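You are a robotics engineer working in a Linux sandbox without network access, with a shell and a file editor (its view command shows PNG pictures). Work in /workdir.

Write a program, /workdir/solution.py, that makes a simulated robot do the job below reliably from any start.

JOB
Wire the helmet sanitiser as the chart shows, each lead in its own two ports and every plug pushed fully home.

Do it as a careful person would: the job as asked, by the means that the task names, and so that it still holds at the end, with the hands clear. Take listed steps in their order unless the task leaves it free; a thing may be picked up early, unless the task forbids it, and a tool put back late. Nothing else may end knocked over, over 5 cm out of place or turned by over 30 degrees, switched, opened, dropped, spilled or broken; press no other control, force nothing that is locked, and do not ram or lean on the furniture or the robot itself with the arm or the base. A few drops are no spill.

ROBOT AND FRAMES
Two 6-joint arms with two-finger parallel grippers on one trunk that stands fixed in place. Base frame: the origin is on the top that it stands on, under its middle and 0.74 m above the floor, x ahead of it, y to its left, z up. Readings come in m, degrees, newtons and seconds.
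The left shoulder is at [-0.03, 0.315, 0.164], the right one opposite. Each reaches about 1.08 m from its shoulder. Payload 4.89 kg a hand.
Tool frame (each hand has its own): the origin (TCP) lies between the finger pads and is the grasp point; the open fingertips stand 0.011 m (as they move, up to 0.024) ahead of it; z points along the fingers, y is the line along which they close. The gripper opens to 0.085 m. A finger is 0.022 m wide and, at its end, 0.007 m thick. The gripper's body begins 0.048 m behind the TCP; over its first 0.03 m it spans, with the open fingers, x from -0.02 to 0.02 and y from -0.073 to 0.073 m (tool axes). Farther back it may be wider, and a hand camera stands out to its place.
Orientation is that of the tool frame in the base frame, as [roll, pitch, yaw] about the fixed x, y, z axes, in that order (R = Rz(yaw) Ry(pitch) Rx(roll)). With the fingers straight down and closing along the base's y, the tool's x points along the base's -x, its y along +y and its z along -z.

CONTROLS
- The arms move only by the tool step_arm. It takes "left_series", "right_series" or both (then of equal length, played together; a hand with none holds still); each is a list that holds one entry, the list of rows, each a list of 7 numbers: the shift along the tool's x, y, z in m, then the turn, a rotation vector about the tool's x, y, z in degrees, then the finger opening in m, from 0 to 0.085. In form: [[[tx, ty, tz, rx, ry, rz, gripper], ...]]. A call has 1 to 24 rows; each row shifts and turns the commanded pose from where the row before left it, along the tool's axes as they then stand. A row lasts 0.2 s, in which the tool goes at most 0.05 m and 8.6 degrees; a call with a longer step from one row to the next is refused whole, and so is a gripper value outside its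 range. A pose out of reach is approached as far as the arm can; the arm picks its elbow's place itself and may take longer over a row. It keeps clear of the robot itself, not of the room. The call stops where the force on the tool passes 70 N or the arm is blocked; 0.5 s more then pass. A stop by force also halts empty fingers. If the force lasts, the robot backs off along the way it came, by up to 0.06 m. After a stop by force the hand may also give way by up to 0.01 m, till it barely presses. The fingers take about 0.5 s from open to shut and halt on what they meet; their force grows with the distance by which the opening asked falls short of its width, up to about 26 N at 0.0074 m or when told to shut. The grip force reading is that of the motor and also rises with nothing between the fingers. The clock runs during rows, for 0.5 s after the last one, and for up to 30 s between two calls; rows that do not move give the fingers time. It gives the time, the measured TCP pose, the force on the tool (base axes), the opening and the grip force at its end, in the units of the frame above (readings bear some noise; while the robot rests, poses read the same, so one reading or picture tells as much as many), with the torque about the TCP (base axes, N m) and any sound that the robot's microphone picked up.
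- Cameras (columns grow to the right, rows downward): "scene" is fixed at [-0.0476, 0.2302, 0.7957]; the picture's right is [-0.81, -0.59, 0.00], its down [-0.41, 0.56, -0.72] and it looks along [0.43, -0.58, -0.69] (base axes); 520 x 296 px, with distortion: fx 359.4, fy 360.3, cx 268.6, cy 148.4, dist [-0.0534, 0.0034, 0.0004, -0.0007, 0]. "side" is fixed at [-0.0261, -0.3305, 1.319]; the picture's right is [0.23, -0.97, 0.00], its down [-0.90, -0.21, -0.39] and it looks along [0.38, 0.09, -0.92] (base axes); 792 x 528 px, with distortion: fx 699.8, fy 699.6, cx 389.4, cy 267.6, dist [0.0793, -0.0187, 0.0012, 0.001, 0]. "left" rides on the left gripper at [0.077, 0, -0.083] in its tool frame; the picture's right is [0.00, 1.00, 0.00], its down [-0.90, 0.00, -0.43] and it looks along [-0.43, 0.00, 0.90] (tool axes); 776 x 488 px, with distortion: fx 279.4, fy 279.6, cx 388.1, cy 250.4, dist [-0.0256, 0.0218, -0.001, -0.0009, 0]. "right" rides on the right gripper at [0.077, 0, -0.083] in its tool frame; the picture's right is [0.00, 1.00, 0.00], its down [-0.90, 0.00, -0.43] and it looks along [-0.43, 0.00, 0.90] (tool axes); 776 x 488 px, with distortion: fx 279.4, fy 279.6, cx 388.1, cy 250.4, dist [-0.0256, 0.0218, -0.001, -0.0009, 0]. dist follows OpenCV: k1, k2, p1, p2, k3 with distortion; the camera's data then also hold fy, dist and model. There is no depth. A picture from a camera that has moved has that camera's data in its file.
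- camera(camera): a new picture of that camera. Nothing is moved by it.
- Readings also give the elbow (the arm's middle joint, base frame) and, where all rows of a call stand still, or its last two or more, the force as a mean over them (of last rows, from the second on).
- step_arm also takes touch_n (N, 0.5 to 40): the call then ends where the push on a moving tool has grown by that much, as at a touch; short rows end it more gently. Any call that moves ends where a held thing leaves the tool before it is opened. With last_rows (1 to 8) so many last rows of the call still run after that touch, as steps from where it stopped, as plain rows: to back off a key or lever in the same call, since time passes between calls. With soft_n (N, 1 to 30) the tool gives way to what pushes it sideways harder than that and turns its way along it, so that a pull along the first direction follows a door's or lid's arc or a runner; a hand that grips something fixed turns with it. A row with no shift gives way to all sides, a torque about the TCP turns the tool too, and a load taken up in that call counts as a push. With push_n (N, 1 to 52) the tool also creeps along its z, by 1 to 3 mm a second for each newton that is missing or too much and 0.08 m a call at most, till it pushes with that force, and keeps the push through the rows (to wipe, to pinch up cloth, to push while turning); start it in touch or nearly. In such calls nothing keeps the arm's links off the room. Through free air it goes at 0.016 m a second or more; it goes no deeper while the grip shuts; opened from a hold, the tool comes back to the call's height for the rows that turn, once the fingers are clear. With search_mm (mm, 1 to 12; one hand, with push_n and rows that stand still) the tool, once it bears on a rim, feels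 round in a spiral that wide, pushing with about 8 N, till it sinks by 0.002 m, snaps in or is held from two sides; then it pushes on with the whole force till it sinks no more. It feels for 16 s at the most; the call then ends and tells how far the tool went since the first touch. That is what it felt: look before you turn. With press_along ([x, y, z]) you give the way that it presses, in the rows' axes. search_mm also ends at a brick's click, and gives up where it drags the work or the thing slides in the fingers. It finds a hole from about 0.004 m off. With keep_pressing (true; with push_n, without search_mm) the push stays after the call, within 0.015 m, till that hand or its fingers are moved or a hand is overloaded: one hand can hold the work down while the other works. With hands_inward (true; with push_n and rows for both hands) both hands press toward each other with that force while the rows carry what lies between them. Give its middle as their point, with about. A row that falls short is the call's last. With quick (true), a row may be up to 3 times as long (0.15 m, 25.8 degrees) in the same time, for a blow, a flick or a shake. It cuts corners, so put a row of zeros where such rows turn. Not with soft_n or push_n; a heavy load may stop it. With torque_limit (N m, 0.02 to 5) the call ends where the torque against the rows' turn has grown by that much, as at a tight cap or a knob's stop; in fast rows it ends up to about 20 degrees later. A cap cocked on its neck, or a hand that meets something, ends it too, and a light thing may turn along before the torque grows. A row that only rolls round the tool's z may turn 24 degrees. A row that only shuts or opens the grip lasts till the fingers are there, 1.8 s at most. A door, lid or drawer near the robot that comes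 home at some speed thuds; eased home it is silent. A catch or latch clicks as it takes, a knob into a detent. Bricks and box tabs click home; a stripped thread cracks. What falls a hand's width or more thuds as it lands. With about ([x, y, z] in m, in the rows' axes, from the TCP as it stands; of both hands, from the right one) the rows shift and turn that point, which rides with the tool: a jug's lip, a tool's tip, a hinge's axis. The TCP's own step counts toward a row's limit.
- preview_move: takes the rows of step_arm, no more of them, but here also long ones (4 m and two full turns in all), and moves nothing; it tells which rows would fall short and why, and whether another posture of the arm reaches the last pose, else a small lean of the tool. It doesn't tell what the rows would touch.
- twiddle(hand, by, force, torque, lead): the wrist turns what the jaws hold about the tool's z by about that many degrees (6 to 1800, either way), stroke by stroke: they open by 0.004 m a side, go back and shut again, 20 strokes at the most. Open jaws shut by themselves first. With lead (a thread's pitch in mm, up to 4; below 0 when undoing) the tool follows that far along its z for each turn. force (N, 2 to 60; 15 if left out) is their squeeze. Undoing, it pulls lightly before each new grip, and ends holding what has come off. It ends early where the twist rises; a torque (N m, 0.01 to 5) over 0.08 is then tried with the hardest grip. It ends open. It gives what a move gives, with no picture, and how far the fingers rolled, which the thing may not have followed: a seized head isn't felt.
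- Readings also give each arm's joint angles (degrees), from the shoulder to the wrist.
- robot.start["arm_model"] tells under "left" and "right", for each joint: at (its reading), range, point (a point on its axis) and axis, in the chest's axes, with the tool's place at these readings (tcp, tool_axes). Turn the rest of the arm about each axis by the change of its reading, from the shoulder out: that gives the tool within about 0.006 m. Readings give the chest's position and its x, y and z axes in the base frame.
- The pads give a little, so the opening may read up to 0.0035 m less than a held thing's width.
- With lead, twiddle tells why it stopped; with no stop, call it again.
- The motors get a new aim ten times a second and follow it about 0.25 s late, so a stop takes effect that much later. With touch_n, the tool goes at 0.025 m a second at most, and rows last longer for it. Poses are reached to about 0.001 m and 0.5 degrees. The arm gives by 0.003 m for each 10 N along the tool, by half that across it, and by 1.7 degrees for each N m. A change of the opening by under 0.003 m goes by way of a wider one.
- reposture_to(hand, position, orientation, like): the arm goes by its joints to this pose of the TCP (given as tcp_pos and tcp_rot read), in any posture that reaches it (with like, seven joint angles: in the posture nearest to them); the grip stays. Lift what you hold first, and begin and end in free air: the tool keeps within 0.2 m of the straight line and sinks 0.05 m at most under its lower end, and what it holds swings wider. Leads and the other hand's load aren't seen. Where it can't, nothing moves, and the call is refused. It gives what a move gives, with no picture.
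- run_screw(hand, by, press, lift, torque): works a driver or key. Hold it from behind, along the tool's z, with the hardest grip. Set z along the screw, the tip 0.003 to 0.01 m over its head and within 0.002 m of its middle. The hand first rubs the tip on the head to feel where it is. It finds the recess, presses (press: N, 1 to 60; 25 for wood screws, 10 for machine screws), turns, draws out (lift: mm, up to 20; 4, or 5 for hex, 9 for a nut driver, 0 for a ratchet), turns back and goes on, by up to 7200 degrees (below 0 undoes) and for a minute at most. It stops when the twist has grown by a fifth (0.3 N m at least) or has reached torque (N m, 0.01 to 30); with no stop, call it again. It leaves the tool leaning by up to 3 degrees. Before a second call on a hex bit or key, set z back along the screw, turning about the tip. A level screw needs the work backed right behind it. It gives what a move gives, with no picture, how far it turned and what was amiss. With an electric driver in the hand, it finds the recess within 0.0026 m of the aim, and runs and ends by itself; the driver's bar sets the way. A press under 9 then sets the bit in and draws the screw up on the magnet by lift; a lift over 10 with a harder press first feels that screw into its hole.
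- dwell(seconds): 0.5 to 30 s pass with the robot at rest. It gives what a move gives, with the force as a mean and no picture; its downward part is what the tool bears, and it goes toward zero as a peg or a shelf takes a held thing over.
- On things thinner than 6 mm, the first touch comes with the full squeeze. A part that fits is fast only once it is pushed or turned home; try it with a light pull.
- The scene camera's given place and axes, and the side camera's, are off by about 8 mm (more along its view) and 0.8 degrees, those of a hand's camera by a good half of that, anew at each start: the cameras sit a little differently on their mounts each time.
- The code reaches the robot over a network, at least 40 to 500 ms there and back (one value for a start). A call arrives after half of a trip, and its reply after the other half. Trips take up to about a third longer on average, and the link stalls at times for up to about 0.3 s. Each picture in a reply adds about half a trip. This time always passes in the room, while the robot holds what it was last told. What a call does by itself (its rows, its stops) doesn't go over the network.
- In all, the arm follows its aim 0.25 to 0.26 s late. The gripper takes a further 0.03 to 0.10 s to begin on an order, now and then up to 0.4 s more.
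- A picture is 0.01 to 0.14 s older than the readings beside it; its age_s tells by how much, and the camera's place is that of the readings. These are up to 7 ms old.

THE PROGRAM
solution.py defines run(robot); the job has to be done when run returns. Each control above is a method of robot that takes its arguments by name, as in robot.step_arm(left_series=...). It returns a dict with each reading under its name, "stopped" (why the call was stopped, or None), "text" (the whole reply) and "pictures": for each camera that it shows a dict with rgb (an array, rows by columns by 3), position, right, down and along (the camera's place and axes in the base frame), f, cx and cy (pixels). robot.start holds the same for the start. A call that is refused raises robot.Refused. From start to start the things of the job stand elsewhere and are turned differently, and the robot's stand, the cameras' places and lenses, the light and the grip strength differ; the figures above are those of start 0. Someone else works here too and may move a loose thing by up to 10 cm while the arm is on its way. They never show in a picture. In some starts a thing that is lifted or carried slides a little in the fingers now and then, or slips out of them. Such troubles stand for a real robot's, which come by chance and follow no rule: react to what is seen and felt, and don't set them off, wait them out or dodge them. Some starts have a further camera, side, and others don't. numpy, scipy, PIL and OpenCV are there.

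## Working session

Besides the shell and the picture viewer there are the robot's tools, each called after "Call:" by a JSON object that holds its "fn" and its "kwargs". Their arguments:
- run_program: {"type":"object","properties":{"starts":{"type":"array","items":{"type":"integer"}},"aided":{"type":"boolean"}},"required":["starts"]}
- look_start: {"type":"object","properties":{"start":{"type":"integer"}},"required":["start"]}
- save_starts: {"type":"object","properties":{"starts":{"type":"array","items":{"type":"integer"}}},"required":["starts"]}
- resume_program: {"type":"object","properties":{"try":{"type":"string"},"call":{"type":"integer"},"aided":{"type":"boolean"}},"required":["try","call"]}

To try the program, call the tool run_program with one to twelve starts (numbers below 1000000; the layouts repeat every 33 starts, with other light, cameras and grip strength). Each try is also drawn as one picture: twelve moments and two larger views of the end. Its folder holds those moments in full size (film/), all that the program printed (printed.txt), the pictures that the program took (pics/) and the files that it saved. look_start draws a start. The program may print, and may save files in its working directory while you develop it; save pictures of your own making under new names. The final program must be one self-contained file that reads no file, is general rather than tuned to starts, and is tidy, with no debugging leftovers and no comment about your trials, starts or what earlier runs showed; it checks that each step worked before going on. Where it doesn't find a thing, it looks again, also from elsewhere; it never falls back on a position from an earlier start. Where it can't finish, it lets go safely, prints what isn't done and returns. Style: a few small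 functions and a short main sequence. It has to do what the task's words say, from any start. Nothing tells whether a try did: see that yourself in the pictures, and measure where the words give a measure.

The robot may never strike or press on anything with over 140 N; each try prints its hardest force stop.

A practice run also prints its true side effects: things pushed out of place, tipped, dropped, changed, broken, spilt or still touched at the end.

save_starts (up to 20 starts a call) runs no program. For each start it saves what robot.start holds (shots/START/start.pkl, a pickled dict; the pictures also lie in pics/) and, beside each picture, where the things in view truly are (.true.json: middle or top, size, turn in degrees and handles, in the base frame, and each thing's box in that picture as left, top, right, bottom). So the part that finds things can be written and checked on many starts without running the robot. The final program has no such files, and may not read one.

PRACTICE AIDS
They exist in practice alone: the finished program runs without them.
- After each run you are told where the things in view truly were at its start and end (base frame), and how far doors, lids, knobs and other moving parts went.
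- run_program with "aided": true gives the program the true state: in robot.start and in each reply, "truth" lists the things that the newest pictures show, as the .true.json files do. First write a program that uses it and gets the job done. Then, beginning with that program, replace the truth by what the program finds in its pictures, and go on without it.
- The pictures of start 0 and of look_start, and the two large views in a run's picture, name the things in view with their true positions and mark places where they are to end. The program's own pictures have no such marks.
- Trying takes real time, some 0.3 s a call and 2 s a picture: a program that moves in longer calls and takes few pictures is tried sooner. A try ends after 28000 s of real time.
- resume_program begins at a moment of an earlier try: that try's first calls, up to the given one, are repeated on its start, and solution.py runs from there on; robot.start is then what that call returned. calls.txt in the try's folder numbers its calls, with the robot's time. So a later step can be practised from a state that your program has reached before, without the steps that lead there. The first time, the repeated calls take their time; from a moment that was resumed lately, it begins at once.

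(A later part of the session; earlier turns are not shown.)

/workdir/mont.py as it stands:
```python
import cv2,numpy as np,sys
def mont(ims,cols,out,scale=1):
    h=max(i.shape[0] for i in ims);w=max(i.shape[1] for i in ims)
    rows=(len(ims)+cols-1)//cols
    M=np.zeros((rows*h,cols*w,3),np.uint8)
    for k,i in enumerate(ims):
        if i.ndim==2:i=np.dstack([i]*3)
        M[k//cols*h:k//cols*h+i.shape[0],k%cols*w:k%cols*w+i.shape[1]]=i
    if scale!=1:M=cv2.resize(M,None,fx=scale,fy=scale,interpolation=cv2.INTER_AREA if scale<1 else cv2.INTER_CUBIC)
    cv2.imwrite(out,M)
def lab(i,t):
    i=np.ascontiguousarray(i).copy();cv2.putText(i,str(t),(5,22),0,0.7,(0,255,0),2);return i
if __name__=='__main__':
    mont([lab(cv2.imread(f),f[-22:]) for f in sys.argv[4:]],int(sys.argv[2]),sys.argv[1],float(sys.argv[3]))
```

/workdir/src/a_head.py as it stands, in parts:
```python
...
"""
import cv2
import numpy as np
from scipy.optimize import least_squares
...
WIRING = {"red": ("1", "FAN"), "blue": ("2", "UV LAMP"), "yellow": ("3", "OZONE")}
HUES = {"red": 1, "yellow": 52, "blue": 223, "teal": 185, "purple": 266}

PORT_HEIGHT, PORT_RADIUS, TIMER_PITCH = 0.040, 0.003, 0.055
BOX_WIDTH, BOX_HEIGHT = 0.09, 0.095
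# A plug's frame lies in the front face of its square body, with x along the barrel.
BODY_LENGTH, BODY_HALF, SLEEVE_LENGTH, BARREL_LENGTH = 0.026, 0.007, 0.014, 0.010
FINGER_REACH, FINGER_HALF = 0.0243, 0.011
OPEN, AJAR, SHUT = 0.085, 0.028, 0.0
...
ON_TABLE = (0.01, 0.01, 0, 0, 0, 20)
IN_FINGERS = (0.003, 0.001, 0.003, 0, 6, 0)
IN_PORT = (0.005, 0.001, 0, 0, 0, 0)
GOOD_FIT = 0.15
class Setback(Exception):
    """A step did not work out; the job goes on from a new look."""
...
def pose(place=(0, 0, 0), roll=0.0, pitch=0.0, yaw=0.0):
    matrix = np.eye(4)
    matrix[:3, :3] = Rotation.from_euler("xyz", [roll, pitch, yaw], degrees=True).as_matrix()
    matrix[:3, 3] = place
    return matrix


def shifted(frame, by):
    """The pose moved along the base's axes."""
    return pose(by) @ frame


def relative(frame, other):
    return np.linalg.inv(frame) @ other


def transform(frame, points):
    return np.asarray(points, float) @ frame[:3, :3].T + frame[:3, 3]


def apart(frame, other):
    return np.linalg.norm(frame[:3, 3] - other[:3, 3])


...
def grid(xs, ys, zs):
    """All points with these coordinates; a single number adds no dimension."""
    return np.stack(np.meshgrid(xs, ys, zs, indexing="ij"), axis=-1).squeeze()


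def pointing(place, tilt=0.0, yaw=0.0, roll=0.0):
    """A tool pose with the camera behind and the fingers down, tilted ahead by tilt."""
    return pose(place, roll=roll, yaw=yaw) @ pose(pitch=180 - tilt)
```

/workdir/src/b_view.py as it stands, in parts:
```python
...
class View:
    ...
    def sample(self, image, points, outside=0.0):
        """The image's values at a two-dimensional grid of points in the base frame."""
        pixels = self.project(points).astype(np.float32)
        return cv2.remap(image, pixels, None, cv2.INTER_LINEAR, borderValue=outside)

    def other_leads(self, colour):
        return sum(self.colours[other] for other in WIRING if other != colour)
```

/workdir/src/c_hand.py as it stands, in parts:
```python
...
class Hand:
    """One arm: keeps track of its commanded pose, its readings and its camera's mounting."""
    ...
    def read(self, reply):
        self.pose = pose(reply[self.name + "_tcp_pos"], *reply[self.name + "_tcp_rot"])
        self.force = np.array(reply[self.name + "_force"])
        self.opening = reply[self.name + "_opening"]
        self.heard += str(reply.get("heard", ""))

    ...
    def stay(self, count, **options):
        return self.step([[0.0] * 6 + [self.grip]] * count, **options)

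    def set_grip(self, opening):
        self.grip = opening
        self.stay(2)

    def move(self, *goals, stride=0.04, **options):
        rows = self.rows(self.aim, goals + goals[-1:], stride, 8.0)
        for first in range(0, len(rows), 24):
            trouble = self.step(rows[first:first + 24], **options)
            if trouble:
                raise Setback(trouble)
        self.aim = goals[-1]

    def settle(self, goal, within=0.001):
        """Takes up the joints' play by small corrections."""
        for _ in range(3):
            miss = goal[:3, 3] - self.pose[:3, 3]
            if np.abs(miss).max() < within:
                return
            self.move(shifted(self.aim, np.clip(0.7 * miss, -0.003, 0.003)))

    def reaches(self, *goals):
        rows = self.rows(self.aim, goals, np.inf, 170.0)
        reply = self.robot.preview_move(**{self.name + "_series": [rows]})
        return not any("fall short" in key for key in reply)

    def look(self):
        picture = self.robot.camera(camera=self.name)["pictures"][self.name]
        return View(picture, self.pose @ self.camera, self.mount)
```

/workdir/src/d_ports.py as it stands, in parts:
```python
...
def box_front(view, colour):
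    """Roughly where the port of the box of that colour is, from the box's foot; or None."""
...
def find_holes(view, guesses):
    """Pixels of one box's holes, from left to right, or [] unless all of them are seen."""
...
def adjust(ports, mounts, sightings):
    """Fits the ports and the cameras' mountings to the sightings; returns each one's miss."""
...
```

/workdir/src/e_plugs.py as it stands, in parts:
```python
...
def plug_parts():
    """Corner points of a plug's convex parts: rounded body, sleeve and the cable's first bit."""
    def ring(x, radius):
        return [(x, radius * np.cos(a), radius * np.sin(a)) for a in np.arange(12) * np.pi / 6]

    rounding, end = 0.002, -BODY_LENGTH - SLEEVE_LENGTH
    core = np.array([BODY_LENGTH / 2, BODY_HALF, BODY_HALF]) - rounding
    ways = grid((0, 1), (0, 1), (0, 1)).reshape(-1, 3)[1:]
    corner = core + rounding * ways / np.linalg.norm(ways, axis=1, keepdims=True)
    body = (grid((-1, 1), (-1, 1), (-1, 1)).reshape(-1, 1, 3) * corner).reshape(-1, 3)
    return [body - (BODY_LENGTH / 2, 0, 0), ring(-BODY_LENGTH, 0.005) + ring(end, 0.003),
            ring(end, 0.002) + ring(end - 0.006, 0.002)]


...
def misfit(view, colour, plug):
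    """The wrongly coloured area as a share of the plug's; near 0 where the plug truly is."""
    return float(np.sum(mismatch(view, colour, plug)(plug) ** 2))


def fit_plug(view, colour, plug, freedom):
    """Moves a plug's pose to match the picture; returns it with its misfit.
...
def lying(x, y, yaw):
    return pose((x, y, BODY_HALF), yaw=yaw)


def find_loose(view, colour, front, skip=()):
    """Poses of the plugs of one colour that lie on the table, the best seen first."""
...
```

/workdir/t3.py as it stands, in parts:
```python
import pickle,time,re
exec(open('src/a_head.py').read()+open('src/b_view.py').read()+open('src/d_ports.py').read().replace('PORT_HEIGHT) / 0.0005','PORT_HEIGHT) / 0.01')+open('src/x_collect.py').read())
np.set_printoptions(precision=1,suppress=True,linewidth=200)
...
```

```bash
cd /workdir && python3 - <<'E'
import re
s=open('src/a_head.py').read()
s=s.replace("= 0.026, 0.007, 0.014, 0.010","= 0.028, 0.007, 0.012, 0.010")
open('src/a_head.py','w').write(s)
s=open('src/e_plugs.py').read()
s=s.replace("rounding, end = 0.002,","rounding, end = 0.003,").replace("ring(-BODY_LENGTH, 0.005) + ring(end, 0.003)","ring(-BODY_LENGTH, 0.0052) + ring(end, 0.0026)")
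open('src/e_plugs.py','w').write(s)
E
cat > src/f_main.py <<'E'
# ---------------------------------------------------------------- getting to know the bench

# Each arm's way from over the work to where it is clear of the other arm.
WAYS_OUT = {
    "left": [pointing((0.33, -0.05, 0.3)), pointing((0.33, 0.3, 0.3))],
    "right": [pointing((x, y, 0.32), yaw=yaw) for x, y, yaw in (
        (0.36, -0.42, 0), (0.42, -0.55, -20), (0.28, -0.73, -38), (0.06, -0.8, -55),
        (-0.16, -0.74, -72))]}


class Bench:
    """The two hands, of which one works at a time, and the places of the ports."""

    def __init__(self, robot):
        self.hand, self.idle = Hand(robot, "right"), Hand(robot, "left")
        self.ports, self.sightings = {}, []

    @property
    def front(self):
        return min(port[0] for port in self.ports.values())

    def get_ready(self):
        for hand, way in ((self.idle, WAYS_OUT["left"]), (self.hand, WAYS_OUT["right"][:1])):
            hand.move(pointing((way[0][0, 3], hand.pose[1, 3], 0.32)), way[-1])

    def change_hands(self):
        self.hand.move(*WAYS_OUT[self.hand.name])
        self.hand, self.idle = self.idle, self.hand
        self.hand.move(*WAYS_OUT[self.hand.name][::-1])


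def views_from(hand, places):
    """Pictures from those of the places that the hand reaches, taken as they are asked for."""
    for place in places:
        if hand.reaches(place):
            hand.move(place)
            yield hand.look()


def find_boxes(hand):
    """Rough places of all ports, from the teal ozone box and the purple lamp box."""
    places = [pointing((x, y, 0.26), tilt) for x, y, tilt in (
        (0.33, -0.15, 12), (0.3, -0.08, 12), (0.36, -0.22, 10), (0.26, -0.1, 0), (0.33, 0.0, 25))]
    for view in views_from(hand, places):
        ozone, lamp = box_front(view, "teal"), box_front(view, "purple")
        if ozone is not None and lamp is not None and abs(ozone[0] - lamp[0]) < 0.03:
            timer, pitch = (ozone + lamp) / 2, np.array([0, TIMER_PITCH, 0])
            return {"OZONE": ozone, "1": timer + pitch, "2": timer, "3": timer - pitch,
                    "UV LAMP": lamp, "FAN": lamp - (0, BOX_WIDTH + 0.05, 0)}
    raise Setback("the boxes are not to be seen")


def facing(port, tilt, yaw, roll, distance):
    """A tool pose that points at the port from a distance and is clear of its box."""
    place = pointing(port, tilt, yaw, roll) @ pose((0, 0, -distance))
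    place[0, 3] = min(place[0, 3], port[0] - 0.05)
    return place


def survey(bench):
    """Measures the ports that the working hand can see, and with them its camera's mounting."""
    wide = [(30, 0, 20), (30, -35, 0), (5, 0, -15), (30, 35, 0), (20, 0, 0), (15, 20, 15)]
    near = [(25, 0, 0), (5, 0, 0), (25, -20, -20), (10, -25, -30), (15, 15, 15), (0, 0, -15)]
    for names, angles, distance, wanted in (
            (["1", "2", "3"], wide, 0.105, 4), (["OZONE"], near, 0.07, 1),
            (["UV LAMP"], near, 0.07, 1), (["FAN"], near, 0.07, 2)):
        middle = names[len(names) // 2]
        places = (facing(bench.ports[middle], *angle, distance) for angle in angles)
        for view in views_from(bench.hand, places):
            holes = find_holes(view, [bench.ports[name] for name in names])
            bench.sightings += [(name, view, hole) for name, hole in zip(names, holes)]
            wanted -= len(holes) > 0
            if not wanted:
                break
        if bench.sightings:
            misses = adjust(bench.ports, [bench.hand.mount, bench.idle.mount], bench.sightings)
            bench.sightings = [seen for seen, miss in zip(bench.sightings, misses) if miss < 2]
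    bench.hand.rise(0.2)


def find_ports(bench):
    bench.get_ready()
    bench.ports = find_boxes(bench.hand)
    survey(bench)
    for _ in range(3):
        bench.change_hands()
        survey(bench)
        names = [name for name, _, _ in bench.sightings]
        own = sum(view.mount is bench.hand.mount for _, view, _ in bench.sightings)
        if min(map(names.count, bench.ports)) >= 2 and min(own, len(names) - own) >= 9:
            return
    raise Setback("the ports could not be measured")


def gap_at(view, colour, port):
    """How far the plug in the port is from home; None if it holds no plug of that colour."""
    guess = min((pose(port - (gap, 0, 0)) for gap in (0, 0.004, 0.008)),
                key=lambda plug: misfit(view, colour, plug))
    plug, error = fit_plug(view, colour, guess, IN_PORT)
    return port[0] - plug[0, 3] if error < GOOD_FIT else None


def take_stock(bench, done):
    """The loose plugs, by the port that each is to go in, and a picture of the whole work."""
    x, y = bench.front - 0.07, (bench.ports["OZONE"][1] + bench.ports["FAN"][1]) / 2
    places = [pointing((x + dx, y + dy, z), tilt) for dx, dy, z, tilt in (
        (0, 0, 0.25, -4), (0, 0.15, 0.2, -4), (0, -0.15, 0.2, -4), (-0.06, 0, 0.25, -15))]
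    lying_about, views = {colour: [] for colour in WIRING}, []
    for view in views_from(bench.hand, places):
        views.append(view)
        for colour, found in lying_about.items():
            seated = [pose(bench.ports[name]) for name in WIRING[colour] if name in done]
            if len(found) + len(seated) < 2:
                found += [plug for plug in find_loose(view, colour, bench.front, seated)
                          if all(apart(plug, other) > 0.015 for other in found)]
                del found[2 - len(seated):]
        if sum(map(len, lying_about.values())) + len(done) == len(LEAD_OF):
            break
    loose = {}
    for colour, found in lying_about.items():
        choices = permutations([name for name in WIRING[colour] if name not in done], len(found))
        names = min(choices, key=lambda names: sum(
            apart(plug, pose(bench.ports[name])) ** 2 for name, plug in zip(names, found)))
        loose.update(zip(names, found))
    if not loose:
        raise Setback("no loose plug is to be seen")
    return loose, views[0]


# ---------------------------------------------------------------- choosing what to do next

def clutter(view, colour, plug):
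    """The share of the place of a plug and the fingers beside it that other leads cover."""
    place = grid(np.arange(-0.036, 0.002, 0.001), np.arange(-0.022, 0.023, 0.001), 0.0)
    return view.sample(view.other_leads(colour), transform(plug, place)).mean()


def in_lane(plug, port):
    """From 0 to 1: how much a plug in that port and its cable would cover this loose plug."""
    x, y, _ = transform(plug, (-0.02, 0, 0))
    width = np.interp(port[0] - x, (0.05, 0.08, 0.2), (0.05, 0.036, 0.03))
    return max(0.0, 1 - abs(y - port[1]) / width)


def bother(name, loose, ports, view):
    """How awkward it is to connect this port's plug now, for itself and for the others."""
    plug, port = loose[name], ports[name]
    cost = 20 * clutter(view, LEAD_OF[name], plug) + apart(plug, pose(port))
    for other, place in loose.items():
        if other != name:
            crossed = (place[1, 3] - plug[1, 3]) * (place[1, 3] - port[1]) < 0
            cost += 5 * in_lane(place, port) + 0.3 * crossed
        if other != name and LEAD_OF[other] == LEAD_OF[name]:
            cost += 10 * max(0.0, apart(place, pose(port)) - apart(place, plug))
    return cost


def free_spots(bench, name, near, view):
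    """Places on the table where a plug is in nobody's way, the best first."""
    def cost(spot):
        lanes = sum(in_lane(spot, port) for other, port in bench.ports.items() if other != name)
        return 20 * clutter(view, LEAD_OF[name], spot) + 5 * lanes + 3 * apart(spot, near)

    across = np.arange(bench.ports["OZONE"][1], bench.ports["FAN"][1], -0.031)
    return sorted((lying(bench.front - gap, y, 0) for gap in (0.028, 0.045, 0.07) for y in across),
                  key=cost)[:12]


# ---------------------------------------------------------------- handling a plug

# Outer corners of the half-shut gripper and its camera, in the tool frame.
GRIPPER = np.vstack([grid(xs, (-y, y), z).reshape(-1, 3) for xs, y, z in (
    ((-0.011, 0.011), 0.022, 0.024), ((-0.0195, 0.0195), 0.045, -0.025),
    ((-0.02, 0.02), 0.065, -0.06), ((-0.038, 0.1), 0.03, -0.075))])


def grasp_with(tilt):
    """The tool's pose in the frame of a plug that it holds, fingertips just off the table."""
    angle = np.radians(abs(tilt))
    depth = FINGER_REACH * np.cos(angle) + FINGER_HALF * np.sin(angle)
    return pointing((-0.0215, 0, depth + 0.0015 - BODY_HALF), tilt)


def lifted(plug, front):
    """The plug's pose when it is raised over the plugs in the ports, and clear of the boxes."""
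    return shifted(plug, (min(0.0, front - 0.028 - plug[0, 3]), 0, 0.065 - plug[2, 3]))


def plan_carry(bench, plug, targets):
    """The first target that the working hand can bring the plug to, and the grasp; or None."""
    for target in targets:
        stations = [lifted(plug, bench.front), plug, lifted(target, bench.front), target,
                    shifted(target, (0.01, -0.005, 0))]
        for grasp in map(grasp_with, (8, 0, -8, -16)):
            corners = np.vstack([transform(place @ grasp, GRIPPER) for place in (plug, target)])
            hits = (corners[:, 0] > bench.front) & (corners[:, 2] < BOX_HEIGHT + 0.004)
            if not hits.any() and bench.hand.reaches(*[place @ grasp for place in stations]):
                return target, grasp
    return None


def refit(hand, colour, plug, freedom):
    plug, error = fit_plug(hand.look(), colour, plug, freedom)
    if error > GOOD_FIT:
        raise Setback(f"the {colour} plug is not where it was")
    return plug


def pick_up(bench, colour, plug, grasp):
    """Lifts the plug off the table; returns the grasp as it turned out."""
    hand = bench.hand
    hand.grip = AJAR
    over = lifted(plug, bench.front) @ grasp
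    hand.move(shifted(over, (0, 0, 0.05)), over)
    plug = refit(hand, colour, plug, ON_TABLE)
    hand.move(shifted(plug @ grasp, (0, 0, 0.02)), touch_n=6)
    plug = refit(hand, colour, plug, ON_TABLE)
    hand.feel(plug @ grasp)
    if hand.pose[2, 3] > (plug @ grasp)[2, 3] + 0.006:
        raise Setback(f"the fingers do not get down beside the {colour} plug")
    hand.set_grip(SHUT)
    if hand.opening > 2 * BODY_HALF + 0.001:
        hand.set_grip(AJAR)
        hand.move(shifted(plug @ grasp, (0, 0, 0.004)))
        hand.set_grip(SHUT)
    if not hand.holds_plug():
        raise Setback(f"the fingers did not close on the {colour} plug")
    plug = refit(hand, colour, plug, ON_TABLE)
    grasp = relative(plug, hand.pose)
    hand.move(lifted(plug, bench.front) @ grasp, stride=0.015)
    return grasp


def let_go(hand):
    """Sets down what the hand may hold and lifts the hand clear."""
    if hand.grip == SHUT and hand.opening > 0.003:
        hand.move(shifted(hand.aim, (-0.02, 0, 0)), stride=0.01)
        hand.feel(shifted(hand.aim, (0, 0, FINGER_REACH + 0.003 - hand.aim[2, 3])))
    hand.set_grip(AJAR)
    hand.rise(0.15)


def press_home(hand):
    """Presses the held plug into the port before it; tells whether it snapped in."""
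    hand.heard = ""
    hand.stay(5, push_n=18, search_mm=6, press_along=hand.aim[0, :3].tolist())
    hand.aim = hand.pose
    return "snap" in hand.heard


def plug_in(hand, colour, port, grasp):
    hand.move(shifted(port, (-0.022, 0, 0)) @ grasp, stride=0.015)
    if not hand.holds_plug():
        raise Setback(f"the {colour} plug slipped")
    seen = relative(refit(hand, colour, hand.pose @ np.linalg.inv(grasp), IN_FINGERS), hand.pose)
    before = shifted(port, (-BARREL_LENGTH - 0.004, 0, 0)) @ grasp
    hand.move(before)
    hand.settle(before)
    if not press_home(hand):
        raise Setback(f"the {colour} plug did not snap in")
    hand.set_grip(AJAR)
    hand.rise(0.09)
    gap = gap_at(hand.look(), colour, port[:3, 3])
    hand.rise(0.15)
    return gap


def next_plug(bench, done):
    """Connects the least awkward loose plug, or first moves one to where it is better had."""
    loose, view = take_stock(bench, done)
    name = min(loose, key=lambda name: bother(name, loose, bench.ports, view))
    port = pose(bench.ports[name])
    blocking = [other for other in loose
                if other != name and in_lane(loose[other], bench.ports[name]) > 0.15]
    if blocking:
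        name = blocking[0]
        choices = [free_spots(bench, name, loose[name], view)]
    else:
        choices = [[port], free_spots(bench, name, port, view)]
    for targets in choices:
        plan = plan_carry(bench, loose[name], targets)
        if not plan:
            bench.change_hands()
            plan = plan_carry(bench, loose[name], targets)
        if plan:
            break
    else:
        raise Setback(f"no hand gets at the plug for {name}")
    target, grasp = plan
    hand, colour = bench.hand, LEAD_OF[name]
    grasp = pick_up(bench, colour, loose[name], grasp)
    hand.move(lifted(target, bench.front) @ grasp, stride=0.02)
    if target is port:
        gap = plug_in(hand, colour, port, grasp)
        done.add(name)
    else:
        hand.feel(target @ grasp)
        hand.set_grip(AJAR)
        hand.rise(0.15)


def run(robot):
    bench, done = Bench(robot), set()
    find_ports(bench)
    for _ in range(14):
        try:
            if len(done) < len(LEAD_OF):
                next_plug(bench, done)
        except Setback as setback:
            print("Trying again:", setback)
            let_go(bench.hand)
    bench.hand.move(WAYS_OUT[bench.hand.name][0])
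    bench.hand.look()
    print("Not done:", [name for name in LEAD_OF if name not in done])
E
python3 - <<'E'
s=open('/workdir/src/a_head.py').read()
s=s.replace('import cv2\n','from itertools import permutations\n\nimport cv2\n')
s=s.replace('HUES = {','LEAD_OF = {port: colour for colour, ports in WIRING.items() for port in ports}\nHUES = {')
open('/workdir/src/a_head.py','w').write(s)
s=open('/workdir/src/c_hand.py').read()
s=s.replace('''    def settle(self''','''    def rise(self, height):
        self.move(shifted(self.aim, (-0.004, 0, max(0.0, height - self.aim[2, 3]))), stride=0.02)

    def feel(self, goal):
        """Goes down to the goal, or stops just over what it touches on the way."""
        try:
            self.move(goal, stride=0.005, touch_n=5)
        except Setback:
            self.move(shifted(self.pose, (0, 0, 0.001)))

    def holds_plug(self):
        return abs(self.opening - 2 * BODY_HALF) < 0.002

    def settle(self''')
open('/workdir/src/c_hand.py','w').write(s)
E
cat > src/z_debug.py <<'E'


# ---- debug wrapper
import pickle as _pk, time as _tm, sys as _sys
np.set_printoptions(precision=1,suppress=True,linewidth=200)
_S=[None]
def _fp(T):
    return '(%.1f,%.1f,%.1f|%.1f,%.1f,%.1f)'%(*T[:3,3]*1000,*Rotation.from_matrix(T[:3,:3]).as_euler('xyz',degrees=True))
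class _Spy:
    def __init__(s,robot):
        s._r=robot;s.start=robot.start;s.Refused=robot.Refused;s.n=0;s.log=[];s.f=open('trace.txt','w');s.last=robot.start;s.fits=[]
    def _who(s):
        f=_sys._getframe(2);o=[]
        while f and f.f_code.co_name!='run':
            if f.f_code.co_name not in('step','stay','<genexpr>','<listcomp>','_w','look','_look','<lambda>'):o.append(f.f_code.co_name)
            f=f.f_back
        return '<'.join(o[:3])
    def w(s,*a):print(s.n,*a,file=s.f,flush=True)
    def step_arm(s,**k):
        r=s._r.step_arm(**k);s.n+=1;s.last=r;h='left' if 'left_series' in k else 'right'
        s.w(s._who(),h[0],len(k[h+'_series'][0]),{a:b for a,b in k.items() if 'series' not in a and a!='press_along'} or '',r['clock'],np.array(r[h+'_tcp_pos'])*1000,r[h+'_tcp_rot'],'f',r[h+'_force'],'o',r[h+'_opening'],r[h+'_finger_force'],(r['stopped'] or '')[:110],{a:b for a,b in r.items() if not a.startswith(('left_','right_','chest','stopped')) and 'allow' not in a and a not in('text','pictures','truth','clock')} or '')
        return r
    def preview_move(s,**k):
        r=s._r.preview_move(**k);s.n+=1;s.w(s._who(),list(k)[0][0],r['text'][:110]);return r
    def camera(s,camera):
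        r=s._r.camera(camera=camera);s.n+=1
        T=[t for t in r.get('truth',[]) if 'plug' in t['name']]
        s.log.append(dict(n=s.n,who=s._who(),hand=camera,pic={k:v for k,v in r['pictures'][camera].items() if k!='rgb'},truth=T,o=s.last.get(camera+'_opening')))
        s.w(s._who(),'PIC',len(s.log)-1,' '.join('%s(%.0f,%.0f,%.0f;%.0f,%.0f)'%(t['name'][0],*np.array(t['centre'])*1000,t.get('yaw',0)-90,t.get('tilt',0)-90) for t in T))
        return r
    def __getattr__(s,a):
        def call(**k):
            r=getattr(s._r,a)(**k);s.n+=1;s.w(a,k,r['stopped']);return r
        return call
_hl=Hand.look
def _look(self):
    v=_hl(self);_S[0].log[-1].update(given=v.given,mount=v.mount,tcp=self.pose);return v
Hand.look=_look
def _wrap(name,fmt):
    f=globals().get(name)
    if f is None:return
    def _w(*a,**k):
        r=f(*a,**k);t=fmt(r,*a,**k)
        if t:_S[0].w('  #',name,t)
        return r
    globals()[name]=_w
def _ff(r,view,colour,plug,freedom):
    who=_sys._getframe(2).f_code.co_name
    if who in('<genexpr>','find_loose'):return
    _S[0].fits.append(dict(i=len(_S[0].log)-1,who=who,colour=colour,guess=plug,freedom=freedom,fit=r[0],err=r[1]))
    return '%s %s %s d%s err %.3f'%(who,colour,_fp(r[0]),_fp(relative(plug,r[0])),r[1])
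_wrap('fit_plug',_ff)
_wrap('find_loose',lambda r,v,c,*a:c+' '+' '.join(_fp(p) for p in r))
_wrap('bother',lambda r,n,*a:'%s %.2f'%(n,r))
_wrap('find_holes',lambda r,*a:'%d'%len(r))
_wrap('box_front',lambda r,v,c:'%s %s'%(c,None if r is None else r*1000))
_wrap('adjust',lambda r,p,m,s:' '.join(str(x*1000) for x in p.values())+' res %.2f %.2f '%(r.mean(),r.max())+str(np.r_[m[0][:3]*1000,m[0][3:]]))
_wrap('gap_at',lambda r,v,c,p:'%s %s'%(c,None if r is None else round(r*1000,2)))
_run=run
def run(robot):
    global print
    spy=_S[0]=_Spy(robot);import builtins
    def print(*a,**k):
        builtins.print(*a,**k)
        if 'file' not in k:builtins.print('##',*a,file=spy.f,flush=True)
    try:_run(spy)
    finally:_pk.dump(dict(log=spy.log,fits=spy.fits),open('log.pkl','wb'))
E
cat > build.sh <<'E'
cd /workdir
cat src/a_head.py src/b_view.py src/c_hand.py src/d_ports.py src/e_plugs.py src/f_main.py "$@" > solution.py
python3 -c "import solution" && wc -l solution.py
E
sh build.sh src/z_debug.py
```

```text
774 solution.py
```

Call:
{"fn": "run_program", "kwargs": {"starts": [0,2,23], "aided": true}}

```text
start 0: the program crashed; ended at 23 s after 25 calls; force stops 0; side effects: none; picture: runs/009_start0/film.png
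truly, at the start (base frame, m): red lead middle [0.251, -0.245, 0.003]; red plug middle [0.372, -0.013, 0.007], turned 91.0 degrees; red plug middle [0.38, -0.473, 0.007], turned 91.0 degrees; yellow lead middle [0.298, -0.233, 0.003]; yellow plug middle [0.376, -0.066, 0.007], turned 90.0 degrees; yellow plug middle [0.41, -0.393, 0.007], turned 93.0 degrees; blue lead middle [0.297, -0.204, 0.005]; blue plug middle [0.373, -0.109, 0.007], turned 86.0 degrees; blue plug middle [0.364, -0.305, 0.007], turned 89.0 degrees; wiring chart middle [0.642, -0.202, 0.303], turned -91.0 degrees; worn pad middle [0.355, 0.152, 0.021], turned -90.0 degrees; pad board middle [0.355, 0.152, 0.004], turned -90.0 degrees; polisher leaflet middle [0.641, 0.25, 0.303], turned -90.0 degrees; spindle thumb nut middle [0.38, 0.3, 0.109], turned -90.0 degrees; clamp flange middle [0.38, 0.3, 0.097], turned -90.0 degrees; new pad middle [0.38, 0.3, 0.081], turned -90.0 degrees
truly, at the end (base frame, m): red lead middle [0.251, -0.245, 0.003]; red plug middle [0.372, -0.013, 0.007], turned 91.0 degrees; red plug middle [0.38, -0.473, 0.007], turned 91.0 degrees; yellow lead middle [0.298, -0.233, 0.003]; yellow plug middle [0.376, -0.066, 0.007], turned 90.0 degrees; yellow plug middle [0.41, -0.393, 0.007], turned 93.0 degrees; blue lead middle [0.297, -0.204, 0.005]; blue plug middle [0.373, -0.109, 0.007], turned 86.0 degrees; blue plug middle [0.364, -0.305, 0.007], turned 89.0 degrees; spindle thumb nut middle [0.38, 0.3, 0.109], turned -90.0 degrees; clamp flange middle [0.38, 0.3, 0.097], turned -90.0 degrees; new pad middle [0.38, 0.3, 0.081], turned -90.0 degrees; spindle polisher middle [0.38, 0.3, 0.058], turned -90.0 degrees; polisher leaflet middle [0.641, 0.25, 0.303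], turned -90.0 degrees; worn pad middle [0.355, 0.152, 0.021], turned -90.0 degrees; pad board middle [0.355, 0.152, 0.004], turned -90.0 degrees
Traceback (most recent call last):
  File "solution.py", line 773, in run
    try:_run(spy)
        ~~~~^^^^^
  File "solution.py", line 697, in run
    find_ports(bench)
    ~~~~~~~~~~^^^^^^^
  File "solution.py", line 477, in find_ports
    survey(bench)
    ~~~~~~^^^^^^^
  File "solution.py", line 462, in survey
    for view in views_from(bench.hand, places):
                ~~~~~~~~~~^^^^^^^^^^^^^^^^^^^^
  File "solution.py", line 429, in views_from
    hand.move(place)
    ~~~~~~~~~^^^^^^^
  File "solution.py", line 180, in move
    raise Setback(trouble)
<run_path>.Setback: right hand out of reach, approached as far as the arm can

start 2: the program ran to its end; ended at 237 s after 205 calls; force stops 0; side effects: none; picture: runs/009_start2/film.png
truly, at the start (base frame, m): red lead middle [0.212, -0.104, 0.003]; red plug middle [0.316, 0.136, 0.007], turned 101.0 degrees; red plug middle [0.365, -0.321, 0.007], turned 96.0 degrees; yellow lead middle [0.209, -0.098, 0.003]; yellow plug middle [0.335, 0.047, 0.007], turned 80.0 degrees; yellow plug middle [0.278, -0.277, 0.007], turned 77.0 degrees; blue lead middle [0.218, -0.121, 0.003]; blue plug middle [0.28, -0.017, 0.007], turned 91.0 degrees; blue plug middle [0.294, -0.218, 0.007], turned 94.0 degrees; wiring chart middle [0.591, -0.12, 0.303], turned -90.0 degrees; polisher leaflet middle [0.591, 0.35, 0.303], turned -90.0 degrees; worn pad middle [0.305, 0.252, 0.021], turned -90.0 degrees; pad board middle [0.305, 0.252, 0.004], turned -90.0 degrees; spindle thumb nut middle [0.33, 0.4, 0.109], turned -90.0 degrees; clamp flange middle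 [0.33, 0.4, 0.097], turned -90.0 degrees
truly, at the end (base frame, m): red lead middle [0.242, -0.151, 0.013]; red plug middle [0.374, 0.01, 0.041], turned 89.0 degrees; red plug middle [0.374, -0.365, 0.041], turned 90.0 degrees; yellow lead middle [0.257, 0.012, 0.021]; yellow plug middle [0.375, 0.135, 0.041], turned 90.0 degrees; yellow plug middle [0.374, -0.1, 0.041], turned 90.0 degrees; blue lead middle [0.299, -0.135, 0.031]; blue plug middle [0.374, -0.045, 0.041], turned 90.0 degrees; blue plug middle [0.374, -0.225, 0.041], turned 90.0 degrees; wiring chart middle [0.591, -0.12, 0.303], turned -90.0 degrees; worn pad middle [0.305, 0.252, 0.021], turned -90.0 degrees; pad board middle [0.305, 0.252, 0.004], turned -90.0 degrees
Not done: []

start 23: the program crashed; ended at 17 s after 17 calls; force stops 0; side effects: none; picture: runs/009_start23/film.png
truly, at the start (base frame, m): red lead middle [0.097, -0.067, 0.003]; red plug middle [0.259, 0.138, 0.007], turned 80.0 degrees; red plug middle [0.182, -0.315, 0.007], turned 80.0 degrees; yellow lead middle [0.162, -0.11, 0.003]; yellow plug middle [0.266, 0.051, 0.007], turned 88.0 degrees; yellow plug middle [0.253, -0.279, 0.007], turned 88.0 degrees; blue lead middle [0.185, -0.093, 0.003]; blue plug middle [0.275, -0.009, 0.007], turned 78.0 degrees; blue plug middle [0.235, -0.205, 0.007], turned 78.0 degrees; wiring chart middle [0.541, -0.12, 0.303], turned -90.0 degrees; polisher leaflet middle [0.541, 0.35, 0.303], turned -90.0 degrees; worn pad middle [0.255, 0.252, 0.021], turned -90.0 degrees
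truly, at the end (base frame, m): red lead middle [0.097, -0.067, 0.003]; red plug middle [0.259, 0.138, 0.007], turned 80.0 degrees; red plug middle [0.182, -0.315, 0.007], turned 80.0 degrees; yellow lead middle [0.162, -0.11, 0.003]; yellow plug middle [0.266, 0.051, 0.007], turned 88.0 degrees; yellow plug middle [0.253, -0.279, 0.007], turned 88.0 degrees; blue lead middle [0.185, -0.093, 0.003]; blue plug middle [0.275, -0.009, 0.007], turned 78.0 degrees; blue plug middle [0.235, -0.205, 0.007], turned 78.0 degrees; polisher leaflet middle [0.541, 0.35, 0.303], turned -90.0 degrees; spindle thumb nut middle [0.28, 0.4, 0.109], turned -90.0 degrees; clamp flange middle [0.28, 0.4, 0.097], turned -90.0 degrees; wiring chart middle [0.541, -0.12, 0.303], turned -90.0 degrees; new pad middle [0.28, 0.4, 0.081], turned -90.0 degrees; worn pad middle [0.255, 0.252, 0.021], turned -90.0 degrees; spindle polisher middle [0.28, 0.4, 0.058], turned -90.0 degrees
Traceback (most recent call last):
  File "solution.py", line 773, in run
    try:_run(spy)
        ~~~~^^^^^
  File "solution.py", line 697, in run
    find_ports(bench)
    ~~~~~~~~~~^^^^^^^
  File "solution.py", line 476, in find_ports
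    bench.ports = find_boxes(bench.hand)
                  ~~~~~~~~~~^^^^^^^^^^^^
  File "solution.py", line 443, in find_boxes
    raise Setback("the boxes are not to be seen")
<run_path>.Setback: the boxes are not to be seen
```

```bash
cd /workdir && cut -c1-200 runs/009_start0/trace.txt | grep -v PIC; echo; cut -c1-200 runs/009_start23/trace.txt | grep -v PIC; python3 mont.py v/a.png 3 0.6 $(ls runs/009_start23/pics/0*_right.png | tail -n +2) runs/009_start0/pics/005_right.png; ls runs/009_start0/pics
```

```text
1 move<get_ready<find_ports l 12  3.0 [329.5 300.1 298.2] [-179.9, 0.0, 180.0] f [-0.3, 0.7, -1.0] o 0.085 0.0  
2 move<get_ready<find_ports r 5  4.6 [ 361.  -419.   320.7] [-179.9, 0.0, 180.0] f [0.3, -0.1, 0.4] o 0.0852 0.0  
3 reaches<views_from<find_boxes r every row is in reach
4 move<views_from<find_boxes r 8  6.8 [ 330.4 -147.8  261.2] [-179.8, 11.9, -180.0] f [0.1, 0.0, 0.0] o 0.0852 0.1  
5   # box_front teal [440.  35.  40.]
5   # box_front purple [ 442. -335.   40.]
6 reaches<views_from<survey r every row is in reach
7 move<views_from<survey r 5  8.7 [ 388.7 -178.1  126.4] [157.4, 27.8, 169.0] f [0.8, -0.1, 0.0] o 0.0852 0.1  
8   # find_holes 3
9 reaches<views_from<survey r every row is in reach
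10 move<views_from<survey r 7  11.0 [ 390.9 -119.8  130.8] [-180.0, 30.2, 145.0] f [0.6, 0.5, -0.1] o 0.0852 0.0  
11   # find_holes 3
12 reaches<views_from<survey r every row is in reach
13 move<views_from<survey r 7  13.2 [ 390.8 -123.1  141.4] [-165.0, 4.8, -178.6] f [0.0, -0.8, 0.1] o 0.0852 0.0  
14   # find_holes 3
15 reaches<views_from<survey r every row is in reach
16 move<views_from<survey r 7  15.5 [ 390.5 -178.8  129.8] [179.9, 30.1, -145.0] f [0.1, 0.2, -0.1] o 0.0852 0.2  
17   # find_holes 3
17   # adjust [440.  35.  40.] [439.5 -89.7  39.7] [ 439.9 -144.7   39.9] [ 440.3 -199.7   40.1] [ 442. -335.   40.] [ 442. -475.   40.] res 0.07 0.15 [ 5.2 -1.9 -4.2 -1.   0.3 -0.1]
18 reaches<views_from<survey r every row is in reach
19 move<views_from<survey r 7  18.0 [389.   34.9 106.7] [179.9, 24.9, 180.0] f [0.1, 0.1, -0.1] o 0.0852 0.1  
20   # find_holes 1
20   # adjust [439.8  35.5  40. ] [439.5 -89.7  39.7] [ 439.9 -144.7   39.9] [ 440.3 -199.7   40.1] [ 442. -335.   40.] [ 442. -475.   40.] res 0.07 0.15 [ 5.2 -1.9 -4.2 -1.   0.3 -0.1]
21 reaches<views_from<survey r every row is in reach
22 move<views_from<survey r 11  21.1 [ 391.4 -335.6   99.6] [179.9, 24.9, 180.0] f [0.6, 0.3, -0.7] o 0.0852 0.0  
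23   # find_holes 1
23   # adjust [439.8  35.5  40. ] [439.5 -89.7  39.7] [ 439.9 -144.7   39.9] [ 440.3 -199.7   40.1] [ 439.7 -324.6   40. ] [ 442. -475.   40.] res 0.06 0.15 [ 5.2 -1.9 -4.2 -1.   0.3 -0.1]
24 reaches<views_from<survey r every row is in reach
25 move<views_from<survey r 5  22.5 [ 390.7 -377.4  100.6] [179.9, 24.9, 180.0] f [0.1, -0.3, -0.1] o 0.0852 0.1  {'right hand out of reach, approached as far as the arm can': "row 2 (row 2: the arm w

1 move<get_ready<find_ports l 12  3.1 [331.  298.2 298.6] [-179.9, 0.0, 180.0] f [-0.1, -0.1, -0.2] o 0.0852 0.0  
2 move<get_ready<find_ports r 7  5.2 [ 358.9 -418.4  321.9] [-179.8, 0.1, -179.9] f [0.4, -1.1, 0.7] o 0.0851 0.0  
3 reaches<views_from<find_boxes r every row is in reach
4 move<views_from<find_boxes r 8  7.8 [ 328.6 -152.2  259.3] [-179.8, 11.8, -180.0] f [0.2, 0.6, 0.2] o 0.0851 0.0  
5   # box_front teal None
5   # box_front purple None
6 reaches<views_from<find_boxes r every row is in reach
7 move<views_from<find_boxes r 3  9.8 [298.6 -80.  259.4] [-179.8, 11.8, -180.0] f [0.4, 0.6, 0.3] o 0.0851 0.0  
8   # box_front teal None
8   # box_front purple [ 344.  -228.3   40. ]
9 reaches<views_from<find_boxes r every row is in reach
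10 move<views_from<find_boxes r 5  12.1 [ 360.6 -221.8  260. ] [180.0, 10.0, 179.8] f [-0.3, -0.3, -0.1] o 0.0851 0.0  
11   # box_front teal None
11   # box_front purple None
12 reaches<views_from<find_boxes r every row is in reach
13 move<views_from<find_boxes r 5  14.6 [ 261.1 -101.8  261.3] [-179.9, 0.0, 179.9] f [-0.8, 0.2, 0.1] o 0.0851 0.1  
14   # box_front teal None
14   # box_front purple [ 346.  -228.2   40. ]
15 reaches<views_from<find_boxes r every row is in reach
16 move<views_from<find_boxes r 5  17.0 [331.9   0.3 259.2] [-179.9, 24.8, -179.9] f [-0.2, 0.1, 0.2] o 0.0851 0.0  
17   # box_front teal None
17   # box_front purple None
000_left.json
000_left.png
000_right.json
000_right.png
000_scene.json
000_scene.png
000_side.json
000_side.png
006_right.json
006_right.png
009_right.json
009_right.png
012_right.json
012_right.png
016_right.json
016_right.png
019_right.json
019_right.png
022_right.json
022_right.png
026_right.json
026_right.png[ WARN:0@0.066] global loadsave.cpp:275 findDecoder imread_('runs/009_start0/pics/005_right.png'): can't open/read file: check file path/integrity
Traceback (most recent call last):
  File "/workdir/mont.py", line 14, in <module>
    mont([lab(cv2.imread(f),f[-22:]) for f in sys.argv[4:]],int(sys.argv[2]),sys.argv[1],float(sys.argv[3]))
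          ~~~^^^^^^^^^^^^^^^^^^^^^^^
  File "/workdir/mont.py", line 12, in lab
    i=np.ascontiguousarray(i).copy();cv2.putText(i,str(t),(5,22),0,0.7,(0,255,0),2);return i
                                     ~~~~~~~~~~~^^^^^^^^^^^^^^^^^^^^^^^^^^^^^^^^^^^
cv2.error: OpenCV(4.12.0) :-1: error: (-5:Bad argument) in function 'putText'
> Overload resolution failed:
>  - img data type = object is not supported
>  - Expected Ptr<cv::UMat> for argument 'img'
```

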